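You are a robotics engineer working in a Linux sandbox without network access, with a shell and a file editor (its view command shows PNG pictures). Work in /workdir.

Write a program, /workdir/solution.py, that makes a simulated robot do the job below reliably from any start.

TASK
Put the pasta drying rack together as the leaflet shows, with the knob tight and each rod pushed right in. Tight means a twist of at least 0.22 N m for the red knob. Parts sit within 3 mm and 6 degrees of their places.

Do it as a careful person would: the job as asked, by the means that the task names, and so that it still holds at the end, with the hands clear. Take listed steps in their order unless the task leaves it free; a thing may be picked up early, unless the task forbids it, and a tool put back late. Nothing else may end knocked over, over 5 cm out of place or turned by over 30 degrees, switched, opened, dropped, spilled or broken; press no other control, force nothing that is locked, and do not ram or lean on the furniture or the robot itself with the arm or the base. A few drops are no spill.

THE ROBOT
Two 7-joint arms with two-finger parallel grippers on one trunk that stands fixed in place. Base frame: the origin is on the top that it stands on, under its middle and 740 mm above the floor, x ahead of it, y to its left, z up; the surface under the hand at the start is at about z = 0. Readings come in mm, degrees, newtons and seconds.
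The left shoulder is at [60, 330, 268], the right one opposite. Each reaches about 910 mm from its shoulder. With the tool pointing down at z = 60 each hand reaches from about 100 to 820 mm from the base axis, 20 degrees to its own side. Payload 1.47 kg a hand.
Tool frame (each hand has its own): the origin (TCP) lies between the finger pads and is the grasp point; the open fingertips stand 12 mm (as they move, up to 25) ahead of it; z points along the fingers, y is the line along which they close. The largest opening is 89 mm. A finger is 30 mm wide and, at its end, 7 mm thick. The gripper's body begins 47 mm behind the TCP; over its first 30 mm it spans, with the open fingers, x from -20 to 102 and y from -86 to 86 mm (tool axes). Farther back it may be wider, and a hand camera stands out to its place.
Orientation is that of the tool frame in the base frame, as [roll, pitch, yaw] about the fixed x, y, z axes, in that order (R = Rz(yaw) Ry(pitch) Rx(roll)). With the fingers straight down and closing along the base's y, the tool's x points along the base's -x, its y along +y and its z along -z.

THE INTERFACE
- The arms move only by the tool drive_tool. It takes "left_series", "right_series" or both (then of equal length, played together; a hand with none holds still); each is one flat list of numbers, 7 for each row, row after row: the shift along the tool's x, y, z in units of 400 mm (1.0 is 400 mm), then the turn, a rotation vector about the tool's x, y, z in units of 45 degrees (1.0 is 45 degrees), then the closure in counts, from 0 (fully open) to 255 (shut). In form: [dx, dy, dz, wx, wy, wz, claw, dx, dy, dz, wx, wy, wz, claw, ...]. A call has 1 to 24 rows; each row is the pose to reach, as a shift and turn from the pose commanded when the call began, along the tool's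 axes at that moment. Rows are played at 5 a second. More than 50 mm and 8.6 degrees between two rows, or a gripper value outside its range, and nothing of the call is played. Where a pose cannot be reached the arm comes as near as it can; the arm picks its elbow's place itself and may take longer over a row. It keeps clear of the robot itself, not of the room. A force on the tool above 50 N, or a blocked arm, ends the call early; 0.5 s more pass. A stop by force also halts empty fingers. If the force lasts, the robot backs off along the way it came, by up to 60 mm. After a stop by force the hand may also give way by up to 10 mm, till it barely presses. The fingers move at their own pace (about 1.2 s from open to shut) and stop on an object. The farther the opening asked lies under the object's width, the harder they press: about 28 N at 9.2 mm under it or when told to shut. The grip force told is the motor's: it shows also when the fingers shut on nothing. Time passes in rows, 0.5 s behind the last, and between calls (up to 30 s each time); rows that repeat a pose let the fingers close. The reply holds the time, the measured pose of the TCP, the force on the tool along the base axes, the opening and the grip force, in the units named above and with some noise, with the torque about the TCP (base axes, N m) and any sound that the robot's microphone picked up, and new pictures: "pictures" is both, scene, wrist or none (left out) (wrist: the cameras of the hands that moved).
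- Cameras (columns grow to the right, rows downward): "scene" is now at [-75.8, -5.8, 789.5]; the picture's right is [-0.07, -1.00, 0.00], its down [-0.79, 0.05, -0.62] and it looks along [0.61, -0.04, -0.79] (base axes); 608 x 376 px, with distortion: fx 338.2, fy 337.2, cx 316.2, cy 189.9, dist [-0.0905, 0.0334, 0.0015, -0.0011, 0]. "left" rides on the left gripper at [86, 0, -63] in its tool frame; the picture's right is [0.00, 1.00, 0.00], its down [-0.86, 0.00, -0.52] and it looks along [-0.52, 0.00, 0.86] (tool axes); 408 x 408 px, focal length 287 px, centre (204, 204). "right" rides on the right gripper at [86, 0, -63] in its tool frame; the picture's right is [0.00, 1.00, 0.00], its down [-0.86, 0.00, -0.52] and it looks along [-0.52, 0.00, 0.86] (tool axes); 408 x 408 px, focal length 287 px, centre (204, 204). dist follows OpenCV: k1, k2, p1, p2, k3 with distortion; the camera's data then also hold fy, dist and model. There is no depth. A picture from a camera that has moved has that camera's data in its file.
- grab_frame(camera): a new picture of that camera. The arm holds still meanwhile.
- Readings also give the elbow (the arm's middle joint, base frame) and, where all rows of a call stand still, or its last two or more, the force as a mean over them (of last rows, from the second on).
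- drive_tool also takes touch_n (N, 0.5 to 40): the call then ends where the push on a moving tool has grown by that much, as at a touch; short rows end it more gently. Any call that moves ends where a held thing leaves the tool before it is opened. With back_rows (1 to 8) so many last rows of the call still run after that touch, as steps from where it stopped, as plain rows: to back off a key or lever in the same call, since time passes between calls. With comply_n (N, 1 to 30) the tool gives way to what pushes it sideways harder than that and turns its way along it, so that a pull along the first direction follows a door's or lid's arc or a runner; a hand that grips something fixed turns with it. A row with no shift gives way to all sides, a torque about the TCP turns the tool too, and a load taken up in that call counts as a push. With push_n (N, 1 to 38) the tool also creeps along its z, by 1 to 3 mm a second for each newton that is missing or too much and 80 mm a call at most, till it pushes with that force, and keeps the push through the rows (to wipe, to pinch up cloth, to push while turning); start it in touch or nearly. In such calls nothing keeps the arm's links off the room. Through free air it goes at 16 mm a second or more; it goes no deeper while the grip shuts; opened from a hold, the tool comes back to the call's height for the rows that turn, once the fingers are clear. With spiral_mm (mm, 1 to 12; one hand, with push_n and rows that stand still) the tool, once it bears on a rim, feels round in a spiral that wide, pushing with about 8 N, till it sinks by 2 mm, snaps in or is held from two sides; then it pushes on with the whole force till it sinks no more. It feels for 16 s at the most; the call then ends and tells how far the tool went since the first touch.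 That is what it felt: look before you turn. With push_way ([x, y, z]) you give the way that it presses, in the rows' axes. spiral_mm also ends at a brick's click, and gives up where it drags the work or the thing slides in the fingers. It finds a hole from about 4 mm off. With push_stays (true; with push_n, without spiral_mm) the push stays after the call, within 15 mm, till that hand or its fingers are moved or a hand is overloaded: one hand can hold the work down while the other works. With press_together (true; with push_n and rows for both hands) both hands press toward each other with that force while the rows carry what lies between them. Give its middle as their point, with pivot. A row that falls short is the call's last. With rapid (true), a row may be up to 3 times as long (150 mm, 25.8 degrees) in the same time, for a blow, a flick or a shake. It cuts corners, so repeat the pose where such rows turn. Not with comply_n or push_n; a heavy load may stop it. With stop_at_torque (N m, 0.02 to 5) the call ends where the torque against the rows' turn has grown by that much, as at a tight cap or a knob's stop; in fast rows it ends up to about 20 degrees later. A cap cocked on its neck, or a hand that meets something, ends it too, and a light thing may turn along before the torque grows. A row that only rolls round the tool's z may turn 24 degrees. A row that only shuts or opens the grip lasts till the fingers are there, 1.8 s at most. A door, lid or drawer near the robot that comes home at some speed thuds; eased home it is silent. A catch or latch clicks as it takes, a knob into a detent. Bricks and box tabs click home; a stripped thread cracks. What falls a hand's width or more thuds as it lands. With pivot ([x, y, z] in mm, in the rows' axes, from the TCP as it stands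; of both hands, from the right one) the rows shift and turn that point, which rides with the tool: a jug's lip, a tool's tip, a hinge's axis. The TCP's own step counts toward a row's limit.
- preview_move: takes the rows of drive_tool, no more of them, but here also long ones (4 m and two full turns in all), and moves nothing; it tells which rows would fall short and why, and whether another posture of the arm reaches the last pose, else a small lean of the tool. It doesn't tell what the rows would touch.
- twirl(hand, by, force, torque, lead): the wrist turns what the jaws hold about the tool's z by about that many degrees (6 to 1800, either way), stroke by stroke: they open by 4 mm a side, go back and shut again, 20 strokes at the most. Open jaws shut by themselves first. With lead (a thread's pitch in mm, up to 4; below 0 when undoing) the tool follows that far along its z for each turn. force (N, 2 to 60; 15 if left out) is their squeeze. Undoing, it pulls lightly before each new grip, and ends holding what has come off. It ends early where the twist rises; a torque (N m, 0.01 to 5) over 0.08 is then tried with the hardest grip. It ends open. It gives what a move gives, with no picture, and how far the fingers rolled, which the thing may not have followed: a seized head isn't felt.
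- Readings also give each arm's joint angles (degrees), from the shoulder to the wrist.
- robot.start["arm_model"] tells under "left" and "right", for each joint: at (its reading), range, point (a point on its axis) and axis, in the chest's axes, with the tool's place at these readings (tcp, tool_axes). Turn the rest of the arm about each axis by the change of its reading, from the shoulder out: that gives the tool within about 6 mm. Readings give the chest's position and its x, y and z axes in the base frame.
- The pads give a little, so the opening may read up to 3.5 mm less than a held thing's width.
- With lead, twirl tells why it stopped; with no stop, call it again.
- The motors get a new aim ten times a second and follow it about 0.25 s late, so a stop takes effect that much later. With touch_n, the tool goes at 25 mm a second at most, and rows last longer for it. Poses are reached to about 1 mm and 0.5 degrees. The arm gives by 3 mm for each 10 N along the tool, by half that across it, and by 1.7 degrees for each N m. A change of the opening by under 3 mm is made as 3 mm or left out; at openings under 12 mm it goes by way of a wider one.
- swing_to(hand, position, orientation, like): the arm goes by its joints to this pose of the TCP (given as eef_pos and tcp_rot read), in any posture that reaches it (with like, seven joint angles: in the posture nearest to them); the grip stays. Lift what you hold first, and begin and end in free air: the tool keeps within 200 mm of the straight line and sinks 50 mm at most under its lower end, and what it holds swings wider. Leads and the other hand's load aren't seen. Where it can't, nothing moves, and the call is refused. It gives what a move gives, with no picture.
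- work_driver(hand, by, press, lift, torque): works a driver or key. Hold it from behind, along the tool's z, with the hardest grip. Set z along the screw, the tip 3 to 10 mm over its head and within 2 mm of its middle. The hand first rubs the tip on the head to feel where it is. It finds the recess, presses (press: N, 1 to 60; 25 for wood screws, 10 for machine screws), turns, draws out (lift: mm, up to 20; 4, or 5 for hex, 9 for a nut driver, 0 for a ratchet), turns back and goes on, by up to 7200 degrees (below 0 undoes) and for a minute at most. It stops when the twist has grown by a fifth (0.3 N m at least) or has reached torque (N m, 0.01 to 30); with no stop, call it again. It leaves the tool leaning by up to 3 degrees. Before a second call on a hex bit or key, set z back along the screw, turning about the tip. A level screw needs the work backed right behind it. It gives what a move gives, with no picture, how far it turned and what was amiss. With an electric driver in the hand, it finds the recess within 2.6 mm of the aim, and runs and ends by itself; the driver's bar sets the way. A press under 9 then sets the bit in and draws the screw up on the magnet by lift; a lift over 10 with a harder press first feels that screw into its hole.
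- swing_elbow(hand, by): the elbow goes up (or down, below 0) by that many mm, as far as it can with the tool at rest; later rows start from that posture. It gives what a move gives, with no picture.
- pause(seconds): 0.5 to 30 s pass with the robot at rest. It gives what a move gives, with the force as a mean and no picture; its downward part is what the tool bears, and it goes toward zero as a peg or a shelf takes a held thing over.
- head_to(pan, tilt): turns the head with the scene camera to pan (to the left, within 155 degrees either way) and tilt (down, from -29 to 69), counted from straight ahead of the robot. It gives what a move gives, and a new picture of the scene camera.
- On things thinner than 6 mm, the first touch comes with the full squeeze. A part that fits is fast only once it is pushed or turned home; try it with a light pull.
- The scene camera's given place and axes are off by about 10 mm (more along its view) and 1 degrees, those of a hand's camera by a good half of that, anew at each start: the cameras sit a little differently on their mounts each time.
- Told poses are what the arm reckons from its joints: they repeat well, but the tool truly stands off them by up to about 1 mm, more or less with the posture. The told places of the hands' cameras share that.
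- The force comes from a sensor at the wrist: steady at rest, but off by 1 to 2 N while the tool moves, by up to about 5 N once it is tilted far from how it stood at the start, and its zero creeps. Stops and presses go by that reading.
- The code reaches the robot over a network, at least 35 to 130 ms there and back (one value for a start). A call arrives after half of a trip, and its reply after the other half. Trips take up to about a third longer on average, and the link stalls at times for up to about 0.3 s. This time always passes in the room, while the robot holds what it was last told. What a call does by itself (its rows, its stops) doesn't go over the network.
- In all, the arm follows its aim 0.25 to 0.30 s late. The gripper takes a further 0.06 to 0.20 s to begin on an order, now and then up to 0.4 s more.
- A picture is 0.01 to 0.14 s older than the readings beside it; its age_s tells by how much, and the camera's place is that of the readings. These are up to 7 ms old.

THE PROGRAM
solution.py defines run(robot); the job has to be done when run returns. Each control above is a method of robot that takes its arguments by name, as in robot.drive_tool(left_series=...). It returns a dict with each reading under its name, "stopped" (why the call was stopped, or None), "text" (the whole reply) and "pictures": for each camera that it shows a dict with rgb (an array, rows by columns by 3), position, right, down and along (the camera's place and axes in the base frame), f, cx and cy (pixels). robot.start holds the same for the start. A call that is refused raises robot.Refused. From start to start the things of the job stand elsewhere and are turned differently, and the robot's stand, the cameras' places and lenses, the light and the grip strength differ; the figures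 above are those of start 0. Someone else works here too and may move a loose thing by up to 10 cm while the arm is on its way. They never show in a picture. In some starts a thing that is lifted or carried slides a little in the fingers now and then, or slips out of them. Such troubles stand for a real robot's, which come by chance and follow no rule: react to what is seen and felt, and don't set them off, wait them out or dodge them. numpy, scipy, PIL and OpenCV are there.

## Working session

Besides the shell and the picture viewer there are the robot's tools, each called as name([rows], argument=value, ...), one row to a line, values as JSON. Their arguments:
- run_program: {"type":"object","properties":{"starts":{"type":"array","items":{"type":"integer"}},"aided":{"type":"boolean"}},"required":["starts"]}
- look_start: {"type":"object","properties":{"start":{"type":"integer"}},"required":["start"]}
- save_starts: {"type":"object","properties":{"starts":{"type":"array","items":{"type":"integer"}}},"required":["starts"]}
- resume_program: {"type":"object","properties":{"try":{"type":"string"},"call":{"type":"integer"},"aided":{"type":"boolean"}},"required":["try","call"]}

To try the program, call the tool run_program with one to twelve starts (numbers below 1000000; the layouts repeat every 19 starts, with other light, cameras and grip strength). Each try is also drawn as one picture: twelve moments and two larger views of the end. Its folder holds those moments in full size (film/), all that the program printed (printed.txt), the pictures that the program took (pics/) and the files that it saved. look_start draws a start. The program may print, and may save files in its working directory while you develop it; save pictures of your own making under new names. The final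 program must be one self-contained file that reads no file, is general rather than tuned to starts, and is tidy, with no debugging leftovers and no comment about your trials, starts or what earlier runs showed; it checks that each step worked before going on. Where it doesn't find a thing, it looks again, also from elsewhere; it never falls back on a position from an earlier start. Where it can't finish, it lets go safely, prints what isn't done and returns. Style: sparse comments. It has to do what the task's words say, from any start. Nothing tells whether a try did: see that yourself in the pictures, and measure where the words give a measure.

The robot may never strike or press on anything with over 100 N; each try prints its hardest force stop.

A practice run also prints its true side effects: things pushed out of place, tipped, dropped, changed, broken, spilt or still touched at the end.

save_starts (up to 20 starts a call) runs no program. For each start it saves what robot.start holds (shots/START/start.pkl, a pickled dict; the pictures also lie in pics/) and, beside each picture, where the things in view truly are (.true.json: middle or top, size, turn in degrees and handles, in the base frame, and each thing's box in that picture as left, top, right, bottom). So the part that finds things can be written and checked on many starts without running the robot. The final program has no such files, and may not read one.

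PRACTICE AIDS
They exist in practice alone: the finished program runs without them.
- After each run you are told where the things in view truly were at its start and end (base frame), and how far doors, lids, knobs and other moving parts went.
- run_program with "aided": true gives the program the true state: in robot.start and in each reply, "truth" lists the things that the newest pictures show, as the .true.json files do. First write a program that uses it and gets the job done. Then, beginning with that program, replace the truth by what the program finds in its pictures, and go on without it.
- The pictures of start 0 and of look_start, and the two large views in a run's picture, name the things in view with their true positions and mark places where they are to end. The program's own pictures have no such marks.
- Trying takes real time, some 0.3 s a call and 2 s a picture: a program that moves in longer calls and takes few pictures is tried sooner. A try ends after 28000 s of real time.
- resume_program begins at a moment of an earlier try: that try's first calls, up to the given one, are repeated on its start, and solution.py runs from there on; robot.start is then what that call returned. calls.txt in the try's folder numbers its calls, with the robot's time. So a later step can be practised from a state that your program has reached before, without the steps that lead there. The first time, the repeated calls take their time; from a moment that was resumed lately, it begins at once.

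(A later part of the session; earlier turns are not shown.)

```bash
cd /workdir && cat src/a_geom.py src/b_shapes.py src/c_vision.py
```

```text
"""Assembles the pasta drying rack: feet, post, hubs, collar, washer, knob, then eight rods."""
from collections import Counter, namedtuple
from contextlib import suppress

import cv2
import numpy as np
from scipy.sparse import csr_matrix
from scipy.spatial import cKDTree
from scipy.spatial.distance import cdist
from scipy.spatial.transform import Rotation

EX, EY, EZ = np.eye(3)
HANDS = ('left', 'right')


class Failed(Exception):
    """A step could not be done."""


# ---------------------------------------------------------------- poses (4 x 4, mm and degrees)

def unit(v):
    return np.asarray(v, float) / np.linalg.norm(v)


def shift(x=0.0, y=0.0, z=0.0):
    T = np.eye(4)
    T[:3, 3] = x, y, z
    return T


def turn(axis, angle):
    T = np.eye(4)
    T[:3, :3] = cv2.Rodrigues(np.radians(angle) * np.asarray(axis, float))[0]
    return T


def pose(R, p):
    T = np.eye(4)
    T[:3, :3], T[:3, 3] = R, p
    return T


def inv(T):
    return pose(T[:3, :3].T, -T[:3, :3].T @ T[:3, 3])


def apply(T, points):
    return np.asarray(points, float) @ T[:3, :3].T + T[:3, 3]


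def rotvec(R):
    return Rotation.from_matrix(R[:3, :3]).as_rotvec(degrees=True)


def nudge(T, d):
    """T shifted by d[:3] and turned about its own origin by d[3:], in the outer axes."""
    return pose(turn(d[3:], 1)[:3, :3] @ T[:3, :3], T[:3, 3] + d[:3])


def gap(A, B):
    """The nudge that takes B to A."""
    return np.r_[A[:3, 3] - B[:3, 3], rotvec(A[:3, :3] @ B[:3, :3].T)]


def apart(A, B):
    d = gap(A, B)
    return np.linalg.norm(d[:3]), np.linalg.norm(d[3:])


def between(A, B, s):
    return nudge(A, s * gap(B, A))


def heading(v):
    return np.degrees(np.arctan2(v[1], v[0]))


def lean(T):
    return np.degrees(np.arccos(np.clip(T[2, 2], -1, 1)))


def wrap(angle, period=360):
    return (angle + period / 2) % period - period / 2


def upright(x, y, z, yaw=0.0):
    return shift(x, y, z) @ turn(EZ, yaw)


# ---------------------------------------------------------------- the parts' shapes

TRAY_Z, TRAY_HALF = 10.0, (165.0, 175.0)
FOOT_H, POST_SEAT, POST_SHOULDER, SHAFT_TOP, STUD_TOP = 24.0, 23.0, 160.0, 251.3, 267.5
HUB_R, HUB_H, BORE_Z, BORE_DEPTH, COLLAR_H, WASHER_H, ROD_HALF = 36.0, 38.0, 13.7, 22.0, 16.0, 2.5, 75.0
FIRST_BORE = {'pale hub': 0, 'dark hub': 45}
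ROD_ROW = 38.0 * (np.arange(8) - 3.5)
KNOB_HEAD = [(10.5, 9.5), (16, 15.5), (17, 25), (13.5, 30), (6, 32)]


class Shape:
    """Edges to look for, convex solids that hide things, and surface points to keep clear of."""

    def __init__(self):
        self.edges, self.drums, self.rounds, self.solids, self.skin = [], [], [], [], []

    def line(self, a, b, weight=1.0, spacing=4.0):
        a, b = np.array(a, float), np.array(b, float)
        n = max(3, round(np.linalg.norm(b - a) / spacing))
        along = ((np.arange(n) + 1) / (n + 1))[:, None]
        self.edges.append((a + along * (b - a), np.tile(unit(b - a), (n, 1)), np.full(n, weight)))

    def loop(self, corners, weight=1.0, spacing=4.0):
        for a, b in zip(np.roll(corners, 1, 0), corners):
            self.line(a, b, weight, spacing)

    def square(self, half, z, weight=1.0):
        self.loop([(half, half, z), (-half, half, z), (-half, -half, z), (half, -half, z)], weight, 2.4)

    def ring(self, radius, T, weight=1.0, n=32):
        out = circle(n)
        self.edges.append((apply(T, out * radius), np.cross(EZ, out) @ T[:3, :3].T, np.full(n, weight)))

    def prism(self, outline, y0, y1, spacing=5.0):
        """A convex outline in x and z, drawn out along y."""
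        outline = np.array(outline, float)
        sides = np.roll(outline, -1, 0) - outline
        normals = np.c_[sides[:, 1], -sides[:, 0]] / np.linalg.norm(sides, axis=1)[:, None]
        normals *= np.sign(((outline - outline.mean(0)) * normals).sum(1))[:, None]
        faces = np.c_[normals[:, 0], np.zeros(len(sides)), normals[:, 1], (normals * outline).sum(1)]
        self.solids.append(np.r_[faces, [[0, 1, 0, y1], [0, -1, 0, -y0]]])
        for corner, side in zip(outline, sides):
            for x, z in np.linspace(corner, corner + side, int(np.linalg.norm(side) / spacing) + 1, False):
                self.skin += [(x, y, z) for y in np.linspace(y0, y1, int((y1 - y0) / spacing) + 2)]

    def box(self, xs, ys, zs):
        self.prism([(xs[0], zs[0]), (xs[1], zs[0]), (xs[1], zs[1]), (xs[0], zs[1])], *ys)

    def drum(self, radius, z0, z1, weight=1.0, top=None):
        """A cylinder, or a cone if its top radius differs."""
        top = radius if top is None else top
        slope = (top - radius) / (z1 - z0)
        faces = np.c_[circle(16)[:, :2], np.full(16, -slope), np.full(16, 0.985 * radius - slope * z0)]
        self.solids.append(np.r_[faces / np.hypot(1, slope), [[0, 0, 1, z1], [0, 0, -1, -z0]]])
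        for r, z in np.linspace((radius, z0), (top, z1), int((z1 - z0) / 6) + 2):
            self.skin += list(circle(int(r) + 3) * r + z * EZ)
        for r in np.arange(top - 6, 0, -6):
            self.skin += list(circle(int(r) + 3) * r + z1 * EZ)
        if weight:
            self.drums.append((radius, z0, z1, weight))

    def rounded(self, profile, n):
        """A smooth convex body of revolution: only its outline shows."""
        self.rounds.append((np.concatenate([circle(40) * r + z * EZ for r, z in profile]), n))
        for (r0, z0), (r1, z1) in zip(profile, profile[1:]):
            self.drum(r0, z0, z1, 0, r1)

    def samples(self, eye):
        """Points, directions, weights and edge numbers of all edges, as seen from the eye."""
        edges = list(self.edges)
        for radius, z0, z1, weight in self.drums:
            reach = np.hypot(*eye[:2])
            if reach > radius:
                z = np.linspace(z0, z1, max(3, round((z1 - z0) / 4)) + 2)[1:-1]
                for sign in (1, -1):
                    a = np.arctan2(eye[1], eye[0]) + sign * np.arccos(radius / reach)
                    points = np.c_[np.tile([radius * np.cos(a), radius * np.sin(a)], (len(z), 1)), z]
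                    edges.append((points, np.tile(EZ, (len(z), 1)), np.full(len(z), weight)))
        edges += [outline(points, eye, n) for points, n in self.rounds]
        number = np.concatenate([np.full(len(e[2]), k) for k, e in enumerate(edges)])
        return (*(np.concatenate(column) for column in zip(*edges)), number)

    def hides(self, points, eye, shrink=0.35):
        hidden = np.zeros(len(points), bool)
        for faces in self.solids:
            a = points @ faces[:, :3].T - faces[:, 3] + shrink
            b = faces[:, :3] @ eye - faces[:, 3] + shrink
            cross = a / (a - b + 1e-12)
            enter = np.where(a > 0, np.where(b > 0, 2, cross), 0).max(1)
            hidden |= enter < np.where((a <= 0) & (b > 0), cross, 1).min(1)
        return hidden

    def done(self):
        self.skin = np.array(self.skin)
        self.middle = (self.skin.min(0) + self.skin.max(0)) / 2
        self.radius = np.linalg.norm(self.skin - self.middle, axis=1).max()
        return self


def circle(n):
    a = np.arange(n) * 2 * np.pi / n
    return np.c_[np.cos(a), np.sin(a), np.zeros(n)]


def outline(points, eye, n):
    """Evenly spread samples of a convex body's outline."""
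    rays = points - eye
    rays /= np.linalg.norm(rays, axis=1)[:, None]
    flat = rays @ np.linalg.svd(rays.mean(0)[None])[2].T
    flat = flat[:, 1:] / np.abs(flat[:, :1])
    hull = cv2.convexHull(1e3 * flat.astype(np.float32), returnPoints=False)[:, 0]
    hull = np.r_[hull, hull[0]]
    length = np.r_[0, np.cumsum(np.minimum(np.linalg.norm(np.diff(flat[hull], axis=0), axis=1), 0.4))]
    at = (np.arange(n) + 0.5) * length[-1] / n
    k = np.searchsorted(length, at) - 1
    a, b = points[hull[k]], points[hull[k + 1]]
    share = ((at - length[k]) / (length[k + 1] - length[k]))[:, None]
    return a + share * (b - a), (b - a) / np.linalg.norm(b - a, axis=1)[:, None], np.ones(n)


def foot_shape(notch_up):
    s = Shape()
    notch = [(23, 24), (23, 12), (-23, 12), (-23, 24)] if notch_up else []
    arch = [] if notch_up else [(-23, 0), (-23, 12), (23, 12), (23, 0)]
    side = [(-110, 0), *arch, (110, 0), (110, 14), (85, 24), *notch, (-85, 24), (-110, 14)]
    for (x0, z0), (x1, z1) in zip(np.roll(side, 1, 0), side):
        for y in (-22, 22):
            s.line((x0, y, z0), (x1, y, z1), 0.3 if z0 == z1 == 0 else 1.0, 6)
        s.line((x1, -22, z1), (x1, 22, z1), 0.3 if z1 == 0 or abs(x1) == 85 else 1.0, 5)
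    s.square(8.22, 12 if notch_up else 24)
    for k in (1, -1):
        s.prism([(23 * k, 0), (110 * k, 0), (110 * k, 14), (85 * k, 24), (23 * k, 24)], -22, 22)
    s.box((-25, 25), (-22, 22), (0, 12) if notch_up else (12, 24))
    return s.done()


def post_shape():
    s = Shape()
    for z0, z1, end in ((0, POST_SEAT, 0), (POST_SHOULDER, SHAFT_TOP, SHAFT_TOP)):
        for x, y in ((1, 1), (-1, 1), (-1, -1), (1, -1)):
            s.line((7.6 * x, 7.6 * y, z0), (7.6 * x, 7.6 * y, z1))
        s.square(7.6, end)
    s.box((-7.6, 7.6), (-7.6, 7.6), (0, SHAFT_TOP))
    s.ring(16, shift(z=POST_SEAT))
    s.ring(16, shift(z=POST_SHOULDER))
    s.drum(16, POST_SEAT, POST_SEAT + 9)
    s.drum(16, POST_SEAT + 8, POST_SEAT + 18, 0, 13)
    s.drum(13.1, POST_SEAT + 17, POST_SHOULDER - 17)
    s.drum(13, POST_SHOULDER - 18, POST_SHOULDER - 8, 0, 16)
    s.drum(16, POST_SHOULDER - 9, POST_SHOULDER)
    s.drum(3.5, SHAFT_TOP - 1, STUD_TOP - 1)
    s.ring(2.6, shift(z=STUD_TOP), 0.5, 12)
    return s.done()


def hub_shape(first_bore):
    s = Shape()
    s.ring(HUB_R, shift(), 0.4, 48)
    s.ring(HUB_R, shift(z=25.9), 1.0, 48)
    s.ring(17, shift(z=25.9), 0.3)
    s.ring(17, shift(z=HUB_H))
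    s.square(8.15, HUB_H)
    s.drum(HUB_R, 0, 25.9)
    s.drum(17, 25, HUB_H)
    for k in range(4):
        s.ring(5.15, turn(EZ, first_bore + 90 * k) @ shift(HUB_R - 0.2, 0, BORE_Z) @ turn(EY, 90), 1.0, 16)
    return s.done()


def collar_shape():
    s = Shape()
    s.ring(16.9, shift(), 0.5)
    s.ring(16.9, shift(z=COLLAR_H))
    s.square(8.3, COLLAR_H)
    s.square(8.3, 0)
    s.drum(16.9, 0, COLLAR_H)
    return s.done()


def washer_shape():
    s = Shape()
    for z in (0, WASHER_H):
        s.ring(17, shift(z=z), 1.0 if z else 0.5, 40)
        s.ring(4.1, shift(z=z), 1.0, 16)
    s.drum(17, 0, WASHER_H, 0)
    return s.done()


def knob_shape():
    s = Shape()
    s.ring(11.2, shift(), 1.0, 24)
    s.drum(11, 0, 7)
    s.drum(10, 6, 11, 0)
    s.rounded(KNOB_HEAD, 48)
    return s.done()


def rod_shape():
    s = Shape()
    s.rounded([(3.5, -ROD_HALF), (5, 2.5 - ROD_HALF), (5, ROD_HALF - 2.5), (3.5, ROD_HALF)], 80)
    return s.done()


def row_shape():
    """The eight rods side by side on their two rails."""
    s = Shape()
    for y in ROD_ROW:
        s.loop([(-ROD_HALF, y - 5, 27), (ROD_HALF, y - 5, 27), (ROD_HALF, y + 5, 27), (-ROD_HALF, y + 5, 27)], 1.0, 12)
    for x in (-46, -38, 38, 46):
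        for y in ROD_ROW[1:]:
            s.line((x, y - 30, 22), (x, y - 8, 22), 1.0, 12)
    s.box((-46, 46), (ROD_ROW[0], ROD_ROW[-1]), (TRAY_Z, 11))
    return s.done()


def tray_shape():
    s = Shape()
    x, y = TRAY_HALF
    for k in (1, -1):
        s.line((k * x, 12 - y, TRAY_Z), (k * x, y - 12, TRAY_Z), 1.0, 12)
        s.line((12 - x, k * y, TRAY_Z), (x - 12, k * y, TRAY_Z), 1.0, 12)
    s.prism([(-x, 0), (x, 0), (x, TRAY_Z), (-x, TRAY_Z)], -y, y, 8)
    return s.done()


def props_shape(places, half_width, half_length, height):
    """Blocks on a tray, at these places along x, that carry a part."""
    s = Shape()
    for x in places:
        s.box((x - half_width, x + half_width), (-half_length, half_length), (TRAY_Z, height))
    return s.done()


def leaflet_shape():
    s = Shape()
    s.loop([(0, 210, 2), (0, -210, 2), (-153.5, -210, 267), (-153.5, 210, 267)], 1.0, 16)
    s.loop([(0, 210, 2), (-195, 210, 2), (-195, -210, 2), (0, -210, 2)], 1.0, 16)
    s.prism([(0, 1), (-153.5, 267), (-156, 265.5), (-3, 0)], -210, 210, 10)
    s.prism([(0, 0), (0, 2), (-195, 2), (-195, 0)], -210, 210, 30)
    return s.done()


def finger_tip(width):
    """How far the fingertips stand ahead of the TCP at this opening."""
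    return float(np.interp(width, [0, 19, 37, 54, 72, 89], [24.6, 25.2, 24.7, 22.5, 18.6, 12.7]))


def finger_shape(width):
    s = Shape()
    tip = finger_tip(width)
    for half, inner, outer, back, front in ((16, 0, 7.5, 50, -0.3), (13, 4, 14.5, 50, 13), (16, 0, 24, 90, 44)):
        for k in (1, -1):
            ys = sorted([k * (width / 2 + inner), k * (width / 2 + outer)])
            s.prism([(-half, tip - back), (half, tip - back), (half, tip - front), (-half, tip - front)], *ys, 50)
    return s.done()


class Body:
    """A thing: T is its pose in the base frame, or in the tool frame of the hand that holds it.

    Once mounted, it moves with its `base`, in whose frame it stands at `place` and belongs at `seat`."""

    def __init__(self, name, shape, T=None):
        self.name, self.shape, self.place = name, shape, T
        self.hand = self.base = self.seat = None

    @property
    def T(self):
        return self.place if self.base is None else self.base.T @ self.place

    @T.setter
    def T(self, T):
        self.place = T if self.base is None else inv(self.base.T) @ T

    def at(self, tools):
        return self.T if self.hand is None else tools[self.hand] @ self.T

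    def mount(self, base, seat):
        T, self.base, self.seat = self.T, base, seat
        self.T = T


# ---------------------------------------------------------------- seeing

Support = namedtuple('Support', 'share visible')


class Sight:
    """A camera's pose and lens, and where the robot stands in its way."""

    def __init__(self, lens, camera, hand, tools, screens, balls):
        self.camera, self.hand, self.tools, self.screens, self.balls = camera, hand, tools, screens, balls
        self.focal = np.array([lens['f'], lens.get('fy', lens['f'])])
        self.centre = np.array([lens['cx'], lens['cy']]) - 0.5
        self.dist = np.array(lens.get('dist', np.zeros(5)), float)
        self.size = np.array(np.shape(lens['rgb'])[1::-1])

    def project(self, points, camera=None):
        """Pixels of the points, and which of them fall inside the picture."""
        q = apply(inv(self.camera if camera is None else camera), points)
        xy = q[..., :2] / np.maximum(q[..., 2:], 1)
        r2 = (xy ** 2).sum(-1, keepdims=True)
        if self.dist.any():
            k1, k2, p1, p2, _ = self.dist
            skew = 2 * xy.prod(-1, keepdims=True) * [p1, p2] + (r2 + 2 * xy ** 2) * [p2, p1]
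            xy = xy * (1 + k1 * r2 + k2 * r2 ** 2) + skew
        uv = self.centre + self.focal * xy
        return uv, (q[..., 2] > 20) & (r2[..., 0] < 2.5) & (uv > 3).all(-1) & (uv < self.size - 4).all(-1)

    def hidden(self, points, bodies, eye):
        hidden = np.zeros(len(points), bool)
        rays = points - eye
        length = np.linalg.norm(rays, axis=1)
        rays = rays / length[:, None]

        def crossed(centre, radius):
            along = np.clip(rays @ (centre - eye), 0, length)
< truncated lines 408-473 >
...mals[:, 0, None, None] + gy * normals[:, 1, None, None], axis=2)
        along = np.linalg.norm(gx * tangents[:, 0, None, None] + gy * tangents[:, 1, None, None], axis=2)
        light = cv2.remap(self.light, uv[:, None].astype(np.float32), None, cv2.INTER_LINEAR)
        contrast = (np.maximum(across - along, 0) / np.maximum(light, 30))[:, 1:-1]
        peak = (across[:, 1:-1] >= across[:, :-2]) & (across[:, 1:-1] > across[:, 2:])
        clear = peak * contrast ** 2 / (contrast ** 2 + 0.03 ** 2)
        best = (clear * contrast ** 0.3 * np.exp(-(steps[1:-1] / reach) ** 2)).argmax(1)
        rows = np.arange(len(best))
        a, b, c = (across[rows, best + k] for k in range(3))
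        fine = np.clip(0.25 * (a - c) / np.minimum(a - 2 * b + c, -1e-6), -0.5, 0.5)
        return steps[best + 1] + fine, clear[rows, best]

    def match(self, body, scenery, reach, camera=None):
        """Pixel offsets of the body's edges, their clarity and weights, and their slopes against a shift of the point."""
        camera = self.camera if camera is None else camera
        points, ways, weights, numbers = self.edges(body, scenery, camera)
        if len(points) < 4:
            return None
        uv = self.project(points, camera)[0]
        tangents = self.project(points + 0.1 * ways, camera)[0] - uv
        tangents /= np.linalg.norm(tangents, axis=1)[:, None]
        offsets, clear = self.nearest_edges(uv, tangents, reach)
        normals = tangents[:, ::-1] * [-1, 1]
        slopes = np.column_stack([((self.project(points + 0.1 * e, camera)[0] - uv) * normals).sum(1) / 0.1 for e in np.eye(3)])
        return points, offsets, clear, weights, numbers, slopes

    def tint(self, body, scenery):
        """Redness, yellowness and lightness (against its surroundings) of the body's lit side, if most of it shows."""
        T = body.at(self.tools)
        points = apply(T, body.shape.skin[::len(body.shape.skin) // 300 + 1])
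        uv, keep = self.project(points)
        keep[keep] = ~self.hidden(points[keep], [b for b in scenery if b is not body], self.camera[:3, 3])
        if keep.mean() < 0.5:
            return None
        inner = np.zeros(self.rgb.shape[:2], np.uint8)
        cv2.fillConvexPoly(inner, cv2.convexHull(np.round(uv[keep]).astype(np.int32)), 1)
        around = cv2.dilate(inner, np.ones((21, 21))) > cv2.dilate(inner, np.ones((5, 5)))
        pixels = self.rgb[cv2.erode(inner, np.ones((3, 3))) > 0] + 1.0
        if len(pixels) < 12:
            return None
        r, g, b = np.log(np.median(pixels[pixels.sum(1) >= np.median(pixels.sum(1))], 0))
        return np.array([r - g, g - b, r - np.log(np.percentile(self.rgb[around, 0], 75) + 1.0)])


def hinge_of(body, T):
    """The frame that a body's doubt is given in: the tool's, its own if mounted, else upright at its middle."""
    return np.eye(4) if body.hand else T if body.base else shift(*apply(T, body.shape.middle))


def swung(T, d, hinge):
    return hinge @ nudge(np.eye(4), d) @ inv(hinge) @ T


def twist_rows(slopes, arms, R):
    """Slopes against a shift and a turn, both given in the axes R."""
    return np.c_[slopes @ R, np.radians(np.cross(arms, slopes)) @ R]


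def support(views, body, scenery, cameras=None):
    """The share of the body's visible edges that the pictures show, and how much edge is visible."""
    found = total = 0.0
    for k, view in enumerate(views):
        seen = view.match(body, scenery, 2, None if cameras is None else cameras[k])
        if seen:
            _, offsets, clear, weights, _, _ = seen
            found += (weights * clear * np.exp(-offsets ** 2)).sum()
            total += weights.sum()
    return Support(found / (total + 4), total)


def fit(views, doubts, scenery, slacks=None, reaches=(4, 3, 2, 2), priors=None, mounts=None, starts=None):
    """Moves the bodies in doubts (body: six deviations) till their edges lie on the pictures' edges.

    A mounted body moves with its base, which comes before it. A slack (mm, degrees) lets a view's
    camera stand off its told pose. With mounts (hand: camera in the tool frame) those are
    corrected too. Returns each body's support."""
    bodies, given = list(doubts), priors or {}
    bases = [bodies.index(b.base) if b.base in doubts else None for b in bodies]
    slacks = [(0.3, 0.06)] * len(views) if slacks is None else slacks
    spread = np.concatenate([doubts[b] for b in bodies] + [np.repeat(s, 3) for s in slacks] + [np.repeat((8, 1), 3)] * 2)
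    state, priors, hinges = np.zeros((len(spread) // 6, 6)), [], []
    for k, (body, base) in enumerate(zip(bodies, bases)):
        priors.append(given.get(body, body.T) if base is None else priors[base] @ body.seat)
        hinges.append(hinge_of(body, priors[k]))
        own = body.T if base is None else priors[base] @ body.place
        state[k] = gap(inv(hinges[k]) @ own @ inv(priors[k]) @ hinges[k], np.eye(4))
    for j, camera in enumerate(starts or []):
        state[len(bodies) + j] = gap(camera, views[j].camera)

    def cameras():
        return [nudge(v.camera if mounts is None else v.tools[v.hand] @ nudge(mounts[v.hand], state[HANDS.index(v.hand) - 2]),
                      state[len(bodies) + j]) for j, v in enumerate(views)]

    for reach in reaches:
        rows, offsets, weights, groups = [], [], [], []
        for j, (view, camera) in enumerate(zip(views, cameras())):
            for k, body in enumerate(bodies):
                seen = view.match(body, scenery, reach, camera)
                if seen is None:
                    continue
                points, offset, clear, weight, numbers, slopes = seen
                J = np.zeros((len(points),) + state.shape)
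                while k is not None:
                    hinge = view.tools[body.hand] if body.hand else hinges[k]
                    J[:, k] = twist_rows(slopes, points - apply(hinge, state[k, :3]), hinge[:3, :3])
                    k = bases[k]
                J[:, len(bodies) + j] = -twist_rows(slopes, points - camera[:3, 3], np.eye(3))
                if mounts is not None:
                    J[:, HANDS.index(view.hand) - 2] = -twist_rows(slopes, points - camera[:3, 3], view.tools[view.hand][:3, :3])
                rows.append(J.reshape(len(points), -1))
                offsets.append(offset)
                weights.append(clear * weight)
                groups.append(numbers + 1000 * len(groups))
        if not rows:
            break
        J, offsets, weights = np.concatenate(rows), np.concatenate(offsets), np.concatenate(weights)
        groups = np.unique(np.concatenate(groups), return_inverse=True)[1]
        member = csr_matrix((np.ones(len(groups)), (groups, np.arange(len(groups)))))
        step, scale = np.zeros(state.size), reach / 4
        for _ in range(4):
            w = weights / (1 + ((offsets - J @ step) / scale) ** 2) ** 1.5 / scale ** 2
            # Each edge as a whole may seem shifted by a fraction of a pixel.
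            shared, shared_offset = member @ (J * w[:, None]), member @ (w * offsets)
            share = 1 / (member @ w + 1 / 0.2 ** 2)
            H = J.T @ (J * w[:, None]) - shared.T @ (shared * share[:, None]) + np.diag(spread ** -2.0)
            step = np.linalg.solve(H, J.T @ (w * offsets) - shared.T @ (share * shared_offset) - state.ravel() / spread ** 2)
        state += step.reshape(-1, 6)
        for k, (body, base) in enumerate(zip(bodies, bases)):
            T = swung(priors[k], state[k], hinges[k])
            body.T = T if base is None else body.base.T @ inv(priors[base]) @ T
    found = {body: support(views, body, scenery, cameras()) for body in bodies}
    if mounts is not None:
        for k, hand in enumerate(HANDS):
            mounts[hand] = nudge(mounts[hand], state[k - 2])
        for view in views:
            view.camera = view.tools[view.hand] @ mounts[view.hand]
    return found


def hunt(views, body, doubt, scenery, tries=3000, keep=4):
    """Poses within the doubt whose edges run roughly along edges in the pictures, best first."""
    rng = np.random.default_rng(1)
    hinge, doubt = hinge_of(body, body.T), np.asarray(doubt, float)
    outlines = []
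    for view in views:
        points, ways, weights, _ = view.edges(body, scenery)
        k = rng.permutation(len(points))[:110]
        outer = view.tools[body.hand] if body.hand else hinge
        if len(k) > 3:
            outlines.append((view, inv(outer) @ view.camera, apply(inv(outer), points[k]), ways[k] @ outer[:3, :3], weights[k]))
    if not outlines:
        return [body.T]

    def rate(moves, blur):
        R = Rotation.from_rotvec(moves[:, 3:], degrees=True).as_matrix().transpose(0, 2, 1)
        total = -0.01 * ((moves / doubt) ** 2).sum(1) * sum(o[4].sum() for o in outlines) / 6
        for view, camera, points, ways, weights in outlines:
            moved = points @ R + moves[:, None, :3]
            uv = view.project(moved, camera)[0]
            t = view.project(moved + ways @ R, camera)[0] - uv
            grain = cv2.remap(cv2.GaussianBlur(view.grain, (0, 0), blur), uv.astype(np.float32), None, cv2.INTER_LINEAR)
            agree = (grain[..., 0] * (t[..., 1] ** 2 - t[..., 0] ** 2) - 2 * grain[..., 1] * t.prod(-1)) / ((t ** 2).sum(-1) + 1e-9)
            total += np.maximum(agree, -0.1) @ weights
        return total

    def distinct(moves, scores, n):
        lever = np.r_[np.ones(3), np.full(3, np.radians(body.shape.radius) / 2)]
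        chosen = []
        for k in np.argsort(-scores)[:400]:
            if len(chosen) < n and all(np.linalg.norm((moves[k] - m) * lever) > 2.5 for m in chosen):
                chosen.append(moves[k])
        return np.array(chosen)

    moves = rng.uniform(-1.8, 1.8, (tries, 6)) * doubt
    moves[0] = 0
    moves = distinct(moves, rate(moves, 2.5), 24)
    for blur, shrink in ((2.0, 0.35), (1.3, 0.18), (0.8, 0.08)):
        cloud = moves[:, None] + rng.normal(size=(len(moves), 50, 6)) * doubt * shrink * (np.arange(50) > 0)[:, None]
        scores = rate(cloud.reshape(-1, 6), blur).reshape(len(moves), -1)
        moves, scores = cloud[np.arange(len(moves)), scores.argmax(1)], scores.max(1)
    return [swung(body.T, d, hinge) for d in distinct(moves, scores, keep)]


def locate(views, body, doubt, scenery, slacks=None, tries=3000):
    """Searches the body's doubt and leaves it at the best fitting pose. Returns the share of its edges found."""
    prior, results = body.T, []
    for start in [prior] + hunt(views, body, doubt, scenery, tries):
        body.T = start
        score = fit(views, {body: doubt}, scenery, slacks, (3, 2, 2), {body: prior})[body].share
        results.append((score, body.T))
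    score, body.T = max(results, key=lambda r: r[0])
    return score


class Ground:
    """The views' edges laid flat on a grid at any height over table and trays, to search for shapes."""

    def __init__(self, views, area, cell, scenery=(), trays=()):
        self.cell, self.levels = cell, {}
        spans = [np.arange(low, high, cell) for low, high in zip(np.min(area, 0)[:2], np.max(area, 0)[:2])]
        self.points = np.dstack([*np.meshgrid(*spans, indexing='ij'), np.zeros((len(spans[0]), len(spans[1])))])
        self.points[..., 2] = floor_at(self.points, trays)
        coarse = self.points[::4, ::4] + 20 * EZ
        self.views = []
        for view in views:
            free = view.project(coarse)[1]
            free[free] = ~view.hidden(coarse[free], scenery, view.camera[:3, 3])
            free = cv2.resize(cv2.erode(free.astype(np.uint8), np.ones((3, 3))), self.points.shape[1::-1])
            if free.sum() > 50:
                i, j = np.nonzero(free)
                window = np.s_[i.min():i.max() + 2, j.min():j.max() + 2]
                self.views.append((view, window, free[window]))

    def level(self, z):
        if z not in self.levels:
            total, count = np.zeros(self.points.shape[:2] + (2,)), np.full(self.points.shape[:2], 1e-9)
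            for view, window, free in self.views:
                uv, inside = view.project(self.points[window] + z * EZ)
                grain = cv2.remap(view.grain, uv.astype(np.float32), None, cv2.INTER_LINEAR)
                angle = np.arctan2(grain[..., 1], grain[..., 0]) / 2
                normal = np.dstack([np.cos(angle), np.sin(angle)])
                dx, dy = np.gradient(view.project(self.points[window] * [1, 1, 0] + z * EZ)[0], axis=(0, 1))
                angle = 2 * np.arctan2((normal * dy).sum(2), (normal * dx).sum(2))
                weight = inside * free * np.abs(dx[..., 0] * dy[..., 1] - dx[..., 1] * dy[..., 0])
                total[window] += np.dstack([np.cos(angle), np.sin(angle)]) * (weight * np.linalg.norm(grain, axis=2))[..., None]
                count[window] += weight
            self.levels[z] = cv2.GaussianBlur((total / count[..., None]).astype(np.float32), (0, 0), 0.8)
        return self.levels[z]

    def scan(self, shape, rest, period, keep):
        """The best places for the shape lying as in rest, turned about the vertical: (score, pose)."""
        eye = apply(inv(rest), [0, 0, 3000])
        points, ways, weights, numbers = shape.samples(eye)
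        seen = ~shape.hides(points, eye)
        points, ways = apply(rest, points), ways @ rest[:3, :3].T
        seen &= (weights > 0.55) & (np.abs(ways[:, 2]) < 0.6)
        points, ways, numbers = points[seen], ways[seen], numbers[seen]
        weights = np.bincount(numbers)[numbers] ** -0.3
        heights = np.round(points[:, 2] / 5) * 5
        pad = int(np.linalg.norm(points[:, :2], axis=1).max() / self.cell) + 2
        m, n = self.points.shape[:2]
        best, best_yaw = np.full((m, n), -1.0, np.float32), np.zeros((m, n))
        layers = {z: np.pad(self.level(z), ((pad, pad), (pad, pad), (0, 0))).transpose(2, 0, 1).copy() for z in set(heights)}
        for yaw in np.linspace(0, period, max(1, int(np.radians(period) * pad / 1.6)), False):
            cells = np.round(apply(turn(EZ, yaw), points)[:, :2] / self.cell).astype(int) + pad
            angle = 2 * (np.arctan2(ways[:, 1], ways[:, 0]) + np.radians(yaw + 90))
            score = np.zeros((m, n), np.float32)
            for (i, j), z, a, w in zip(cells, heights, angle, weights / weights.sum()):
                for layer, factor in zip(layers[z], (np.cos(a), np.sin(a))):
                    cv2.scaleAdd(layer[i:i + m, j:j + n], w * factor, score, score)
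            best_yaw[score > best] = yaw
            best = np.maximum(best, score)
        i, j = np.nonzero(best >= cv2.dilate(best, np.ones((9, 9))))
        order = np.argsort(-best[i, j])[:keep]
        return [(best[a, b], upright(*self.points[a, b], best_yaw[a, b]) @ rest) for a, b in zip(i[order], j[order])]


def floor_at(points, trays):
    """The height of the table or tray under these points."""
    z = np.zeros(np.shape(points)[:-1])
    for tray in trays:
        z = np.where((np.abs(apply(inv(tray.T), points)[..., :2]) < TRAY_HALF).all(-1), TRAY_Z, z)
    return z
```

```bash
cd /workdir && sed -n 30,105p src/c_vision.py; cat src/d_chain.py src/f_parts.py src/g_grasp.py
```

```text
        rays = points - eye
        length = np.linalg.norm(rays, axis=1)
        rays = rays / length[:, None]

        def crossed(centre, radius):
            along = np.clip(rays @ (centre - eye), 0, length)
            return np.linalg.norm(eye + along[:, None] * rays - centre, axis=1) < radius

        for shape, T in self.screens + [(b.shape, b.at(self.tools)) for b in bodies]:
            near = ~hidden & crossed(apply(T, shape.middle), shape.radius)
            if near.any():
                hidden[near] = shape.hides(apply(inv(T), points[near]), apply(inv(T), eye))
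        for ball in self.balls:
            if self.project(ball[:3])[1] or np.linalg.norm(ball[:3] - eye) < 8 * ball[3]:
                hidden |= crossed(ball[:3], ball[3])
        return hidden

    def edges(self, body, scenery, camera=None):
        """The body's edge samples that can be seen and told apart: points, directions, weights, numbers."""
        camera = self.camera if camera is None else camera
        T = body.at(self.tools)
        points, ways, weights, numbers = body.shape.samples(apply(inv(T), camera[:3, 3]))
        points, ways = apply(T, points), ways @ T[:3, :3].T
        uv, keep = self.project(points, camera)
        tangents = self.project(points + ways, camera)[0] - uv
        scale = np.linalg.norm(tangents, axis=1)
        keep &= scale > 0.2 * np.median(scale)
        keep[keep] = ~self.hidden(points[keep], [body] + [b for b in scenery if b is not body], camera[:3, 3])
        k = np.flatnonzero(keep)
        t = tangents[k] / scale[k, None]
        offsets = uv[k][:, None] - uv[k]
        across = np.abs(offsets[..., 0] * t[:, 1, None] - offsets[..., 1] * t[:, 0, None])
        twin = (across < 2.2) & (np.abs(offsets).max(2) < 5) & (np.abs(t @ t.T) > 0.9) & (numbers[k][:, None] != numbers[k])
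        return points[k], ways[k], weights[k] * np.where(twin.any(1), 0.15, 1), numbers[k]

    def sharpness(self, body, scenery, spot):
        """How well the body's edges round the spot would fix its place (an information matrix)."""
        points, ways, weights, numbers = self.edges(body, scenery)
        rays = points - self.camera[:3, 3]
        slopes = np.cross(rays, ways)
        slopes *= (self.focal[0] / np.linalg.norm(slopes, axis=1) / np.linalg.norm(rays, axis=1))[:, None]
        weights = weights * np.exp(-((points - spot) ** 2).sum(1) / 70 ** 2) / (0.4 + 0.04 * np.bincount(numbers)[numbers])
        return slopes.T @ (slopes * weights[:, None])


class View(Sight):
    """A picture, with its edges in light and in hue."""

    def __init__(self, picture, *where):
        super().__init__(picture, *where)
        self.rgb = np.asarray(picture['rgb'])
        image = cv2.GaussianBlur(self.rgb.astype(np.float32), (0, 0), 0.65)
        grey = image.mean(2)
        hue = cv2.GaussianBlur((image - grey[..., None]) / (grey[..., None] + 12), (0, 0), 0.5)
        self.light = cv2.GaussianBlur(grey, (0, 0), 1.5) + 30
        self.gx, self.gy = (np.dstack([1.7 * cv2.Scharr(grey, -1, *d), 3 * self.light[..., None] * cv2.Scharr(hue, -1, *d)]) / 32
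                            for d in ((1, 0), (0, 1)))
        grain = np.dstack([(self.gx ** 2 - self.gy ** 2).sum(2), 2 * (self.gx * self.gy).sum(2)])
        grain = cv2.GaussianBlur(grain, (0, 0), 0.6)
        # Edge direction as a doubled angle; the length nears 1 on any clear edge.
        self.grain = grain / (np.linalg.norm(grain, axis=2) + (0.06 * self.light) ** 2)[:, :, None]

    def nearest_edges(self, uv, tangents, reach):
        """For each sample: how far along its normal the picture's edge lies, and how clear that is."""
        normals = tangents[:, ::-1] * [-1, 1]
        steps = np.arange(-reach - 0.5, reach + 0.6, 0.5)
        gx = gy = 0
        for aside in (-1.2, 0, 1.2):
            at = ((uv + aside * tangents)[:, None] + steps[:, None] * normals[:, None]).astype(np.float32)
            gx = gx + cv2.remap(self.gx, at, None, cv2.INTER_CUBIC) / 3
            gy = gy + cv2.remap(self.gy, at, None, cv2.INTER_CUBIC) / 3
        across = np.linalg.norm(gx * normals[:, 0, None, None] + gy * normals[:, 1, None, None], axis=2)
        along = np.linalg.norm(gx * tangents[:, 0, None, None] + gy * tangents[:, 1, None, None], axis=2)
        light = cv2.remap(self.light, uv[:, None].astype(np.float32), None, cv2.INTER_LINEAR)
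        contrast = (np.maximum(across - along, 0) / np.maximum(light, 30))[:, 1:-1]
        peak = (across[:, 1:-1] >= across[:, :-2]) & (across[:, 1:-1] > across[:, 2:])
# ---------------------------------------------------------------- arm kinematics

def capsules(rows, spacing):
    """Balls (link, x, y, z, radius) strung along capsules."""
    balls = []
    for link, a, b, r in rows:
        n = int(np.ceil(np.linalg.norm(np.subtract(b, a)) / spacing)) + 1
        balls += [(link, *p, r) for p in np.linspace(a, b, n)]
    return np.array(balls)


# The right arm's links with all joints at zero, from the shoulder; the left arm mirrors them.
LINK_BALLS = capsules([
    (1, (0, 72, 0), (0, 72, 100), 52), (1, (0, 40, 120), (0, 0, 135), 52), (1, (0, 0, 165), (0, 0, 200), 52),
    (2, (15, 0, 230), (52, 0, 293), 52), (3, (52, -70, 293), (-10, -70, 350), 48),
    (3, (-20, -35, 375), (-25, 0, 400), 48), (3, (-25, 0, 435), (-25, 0, 510), 46),
    (4, (-25, -30, 550), (-25, -50, 635), 38), (5, (-25, 0, 635), (-101, 0, 635), 44),
    (5, (-101, 0, 665), (-101, 0, 725), 42)], 35)


class Chain:
    """One arm's kinematics, for many postures at a time."""

    def __init__(self, start, hand):
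        model = start['arm_model'][hand]
        undo, axes, points = np.eye(4), [], []
        for axis, point, at in zip(model['axis'], model['point'], model['at']):
            axes.append(undo[:3, :3] @ unit(axis))
            points.append(apply(undo, point))
            undo = shift(*points[-1]) @ turn(axes[-1], -at) @ shift(*-points[-1]) @ undo
        self.axes, self.points = np.array(axes), np.array(points) - points[0]
        self.tool = shift(*-points[0]) @ undo @ pose(np.array(model['tool_axes']).T, model['tcp'])
        self.shoulder = np.array(start['chest position']) + points[0]
        self.low, self.high = np.array(model['range']).T
        self.side = 1 if hand == 'left' else -1
        self.balls = LINK_BALLS * [1, 1, -self.side, 1, 1]
        self.cross = np.array([np.cross(np.eye(3), a) for a in self.axes])

    def links(self, q):
        a = np.radians(np.atleast_2d(q))[:, :, None, None]
        steps = np.tile(np.eye(4), (len(a), 7, 1, 1))
        R = np.eye(3) + np.sin(a) * self.cross + (1 - np.cos(a)) * (self.cross @ self.cross)
        steps[:, :, :3, :3] = R
        steps[:, :, :3, 3] = self.points - np.einsum('nkij,kj->nki', R, self.points)
        steps[:, 0, :3, 3] += self.shoulder
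        for k in range(1, 7):
            steps[:, k] = steps[:, k - 1] @ steps[:, k]
        return steps

    def tcp(self, q):
        return self.links(q)[:, 6] @ self.tool

    def solve(self, goals, seeds, rounds=30, rolling=False):
        """Postures near the seeds that reach the goals, and which of them do; rolling lets joints pass their stops."""
        q = np.array(np.atleast_2d(seeds), float)
        goals = np.broadcast_to(goals, (len(q), 4, 4))
        for _ in range(rounds):
            L = self.links(q)
            T = L[:, 6] @ self.tool
            spin = Rotation.from_matrix(goals[:, :3, :3] @ T[:, :3, :3].transpose(0, 2, 1)).as_rotvec()
            miss = np.c_[(goals[:, :3, 3] - T[:, :3, 3]) / 300, spin]
            size = np.linalg.norm(miss, axis=1)
            if size.max() < 2e-4:
                break
            axes = np.einsum('nkij,kj->nki', L[:, :, :3, :3], self.axes)
            points = np.einsum('nkij,kj->nki', L[:, :, :3, :3], self.points) + L[:, :, :3, 3]
            J = np.concatenate([np.cross(axes, T[:, None, :3, 3] - points) / 300, axes], 2)
            H = J.transpose(0, 2, 1) @ J + (1e-4 + 0.05 * size ** 2)[:, None, None] * np.eye(6)
            step = (J @ np.linalg.solve(H, miss[:, :, None]))[:, :, 0]
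            q += np.degrees(step)
            if rolling:
                q[:, ::2] = wrap(q[:, ::2])
            else:
                q = np.clip(q, self.low, self.high)
        return q, size < 1e-3

    def slack(self, q):
        return np.minimum(q - self.low, self.high - q).min(1)

    def strain(self, q):
        """Grows near the joints' stops, with a straight elbow or wrist, and with a twisted arm."""
        straight = (np.maximum(55 - q[:, 3], 0) / 20) ** 2 + (np.maximum(25 - np.abs(q[:, 5]), 0) / 15) ** 2
        return 8 / self.slack(q) + straight + (q[:, 2] / 110) ** 2 + (q[:, 4] / 130) ** 2 + (np.maximum(np.abs(q[:, 1]) - 55, 0) / 25) ** 2


# ---------------------------------------------------------------- finding the parts

class Part(Body):
    """A part of the rack. Its rests are the ways it may lie: (pose on the floor, period of yaw, doubt in its lean).

    It looks the same when turned by one of its twins, or turned over by one of its flips.
    Its aim is the base and seat that it is meant for, and how far out of that seat it can stick."""

    def __init__(self, name, shape, colour, rests, twins, grasps, flips=()):
        super().__init__(name, shape)
        self.colour, self.rests, self.twins, self.grasps = colour, rests, twins, grasps
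        self.flips = [np.eye(4), *flips]
        self.play = self.origin = self.held_width = self.aim = None


def resting(shape, R=np.eye(4), period=360, lean_doubt=1.0, lift=0.0):
    skin = apply(R, shape.skin)
    return shift(*-apply(R, shape.middle)[:2], lift - skin[:, 2].min()) @ R, period, lean_doubt


def spins(n):
    return [turn(EZ, 360 * k / n) for k in range(n)]


def make_parts():
    side, parts = turn(EY, 90), []
    for name in ('notched foot', 'arched foot'):
        s = foot_shape(name == 'notched foot')
        rests = [resting(s, period=180), resting(s, period=180, lean_doubt=4, lift=4)]
        parts.append(Part(name, s, 'pale', rests, spins(2), foot_grasps()))
    s = post_shape()
    rests = [resting(s, side, lift=9), resting(s, side, lean_doubt=3)]
    parts.append(Part('post', s, 'pale', rests, spins(4), post_grasps()))
    for name, first_bore in FIRST_BORE.items():
        s = hub_shape(first_bore)
        rests = [resting(s, period=90, lean_doubt=10), resting(s, side, lean_doubt=8), resting(s, turn(EY, 180), 90, 10)]
        parts.append(Part(name, s, name[:4], rests, spins(4), hub_grasps()))
    s = collar_shape()
    rests = [resting(s, period=90, lean_doubt=3), resting(s, turn(EY, 30), lean_doubt=10),
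             resting(s, turn(EY, 30) @ turn(EZ, 45), lean_doubt=10), resting(s, side, 180, 20)]
    parts.append(Part('collar', s, 'red', rests, spins(4), collar_grasps(), [shift(z=COLLAR_H) @ turn(EX, 180)]))
    s = washer_shape()
    rests = [resting(s, period=1, lift=8), resting(s, period=1, lean_doubt=8)]
    parts.append(Part('washer', s, 'pale', rests, spins(12), washer_grasps()))
    s = knob_shape()
    rests = [resting(s, period=1, lean_doubt=2), resting(s, turn(EY, 70), lean_doubt=12), resting(s, turn(EY, 180), 1, 15)]
    parts.append(Part('knob', s, 'red', rests, spins(12), knob_grasps()))
    s = rod_shape()
    rests = [resting(s, side, 180, lift=12), resting(s, side, 180, 3)]
    parts += [Part(f'rod {k + 1}', s, 'pale', rests, spins(12), rod_grasps(), [turn(EX, 180)]) for k in range(8)]
    return parts


def colour_of(views, body, scenery):
    tints = [tint for tint in (view.tint(body, scenery) for view in views) if tint is not None]
    if not tints:
        return None
    red, yellow, light = np.median(tints, 0)
    return 'red' if red - yellow > 0.2 else 'dark' if light < -0.34 and red - yellow > -0.1 else 'pale'


def best_views(views, body, scenery, n):
    """The views that show most of the body, and largest."""
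    middle = apply(body.T, body.shape.middle)
    worth = [view.edges(body, scenery)[2].sum() / np.linalg.norm(view.camera[:3, 3] - middle) for view in views]
    return [views[k] for k in np.argsort(worth)[::-1][:n] if worth[k] > 0.3 * max(worth)]


def overlaps(body, others):
    points = apply(body.T, body.shape.middle + 0.6 * (body.shape.skin[::7] - body.shape.middle))
    for other in others:
        if other is not body and not other.hand:
            local = apply(inv(other.T), points)
            inside = sum((local @ faces[:, :3].T - faces[:, 3]).max(1) < 0 for faces in other.shape.solids)
            if (inside > 0).mean() > 0.3:
                return True
    return False


def search(part, views, ground, scenery, slack=(0.7, 0.12), keep=8, sure=0.74, least=0.6):
    """Looks for the part all over the ground. Sets its pose and returns the support, or 0 if it isn't there."""
    old, best, others = part.T, (least, None), [b for b in scenery if b is not part]
    for rest, period, lean_doubt in part.rests:
        for _, part.T in ground.scan(part.shape, rest, period, keep):
            near = best_views(views, part, others, 3)
            if overlaps(part, others) or colour_of(near, part, others) != part.colour:
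                continue
            slide = 2 + lean_doubt / 4
            doubt = (slide, slide, slide, lean_doubt, lean_doubt, 3 + lean_doubt)
            score = locate(near, part, doubt, others, [slack] * len(near), int(200 * lean_doubt))
            if score > best[0] and not overlaps(part, others):
                best = score, part.T
            if best[0] > sure:
                break
        if best[0] > sure:
            break
    part.T = old if best[1] is None else best[1]
    return 0 if best[1] is None else best[0]
# ---------------------------------------------------------------- grasps

Grasp = namedtuple('Grasp', 'T width opening cost')


def grip(point, yaw, pitch, beyond, width, opening, cost=0.0):
    """A grasp with the fingertips beyond a point of the part. The camera's side heads along yaw and is raised by pitch."""
    T = shift(*point) @ turn(EZ, yaw) @ turn(EY, -pitch) @ turn(EX, 180) @ shift(z=beyond - finger_tip(width))
    return Grasp(T, width, opening, cost)


def pinch(point, yaw, pitch, below, width, opening, cost=0.0):
    """A grip from above that ends `below` the point. Pitched, it reaches there with the fingers' lower corners."""
    cos, sin = np.cos(np.radians(pitch)), abs(np.sin(np.radians(pitch)))
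    tips = apply(turn(EZ, yaw), (np.sign(pitch) * cos * (15 - 2.5 / max(sin, 1 / 6)), 0, 15 * sin - below))
    return grip(point + tips, yaw, pitch, 0, width, opening, cost + abs(pitch) / 12)


def sideways(point, pitches, width, opening):
    """Grasps for a round part that has tipped over."""
    return [grip(point, yaw, k * pitch, 8, width, opening, 4 + pitch / 12) for yaw in range(0, 360, 30) for pitch in pitches for k in (1, -1)]


def foot_grasps():
    """Beside the notch, with the camera over the hole."""
    return [pinch((44 * k, 0, 12), 90 + 90 * k, pitch, 8, 44, 62) for k in (1, -1) for pitch in (0, 15, -15, 30, -30)]


def post_grasps():
    """Across two flats of the shaft, slanted so that the post can be stood up."""
    grasps = []
    for yaw in range(0, 360, 90):
        for slant, cost in ((45, 0), (55, 0.3), (65, 1), (80, 3), (100, 5), (120, 6)):
            for k in (1, -1):
                T = shift(z=POST_SHOULDER + 32) @ turn(EZ, yaw) @ turn(EY, -k * slant) @ turn(EX, 180) @ shift(z=-14)
                grasps.append(Grasp(T, 15.2, 36, cost + (k < 0)))
    return grasps


def hub_grasps():
    grasps = [pinch((0, 0, 32), yaw, pitch, 5, 34, 56, pitch != 0) for yaw in range(0, 360, 15) for pitch in (0, 25, -25, 40, -40)]
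    grasps += [pinch((0, 0, 13), yaw, pitch, 9, 72, OPEN, 4) for yaw in range(0, 360, 30) for pitch in (0, 25, -25, 45, -45)]
    return grasps + sideways((0, 0, 13), (70, 115), 72, OPEN)


def collar_grasps():
    grasps = [pinch((0, 0, 8), yaw, pitch, 5, 34, 56) for yaw in range(0, 360, 15) for pitch in (0, 15, -15, 30, -30, 45)]
    return grasps + sideways((0, 0, 16), (70,), 34, 56)


def washer_grasps():
    return [pinch((0, 0, 0), yaw, pitch, 3, 34, 52) for yaw in range(0, 360, 30) for pitch in (0, 15, -15, 30, -30)]


def knob_grasps():
    grasps = [pinch((0, 0, 20), yaw, pitch, 9, 34, 56, 2 * (pitch != 0)) for yaw in range(0, 360, 30) for pitch in (0, 25, -25, 45, -45)]
    return grasps + sideways((0, 0, 21), (70, 115), 34, 56)


def rod_grasps():
    """For a rod that lies with its x down: on the half that stays outside, short of the rail; or shallow, off the table."""
    grasps = [pinch((16 - pitch / 3, 0, 0), 0, pitch, 9, 10, 26) for pitch in (0, -20, 20)]
    grasps += [pinch((x, 0, 0), 0, 0, 3.4, 10, 22, 8) for x in (16, 30, 0)]
    return [g._replace(T=turn(EY, -90) @ g.T) for g in grasps]


# The other hand's holds on the rack, in the post's frame: on the pale hub's rim, or over knob, washer and boss.
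SIDE_HOLDS = [grip((0, 0, POST_SHOULDER + 13), yaw, pitch, 14, 72, OPEN, cost)
              for yaw in range(0, 360, 20) for pitch, cost in ((85, 0), (70, 0.3), (-85, 0), (-70, 0.3))]
TOP_HOLDS = [grip((0, 0, 258), yaw, pitch, beyond, 34, 56, abs(pitch) / 60)
             for yaw in range(0, 360, 30) for pitch, beyond in ((0, 15), (25, 9.5), (-25, 9.5), (-45, 6))]
```

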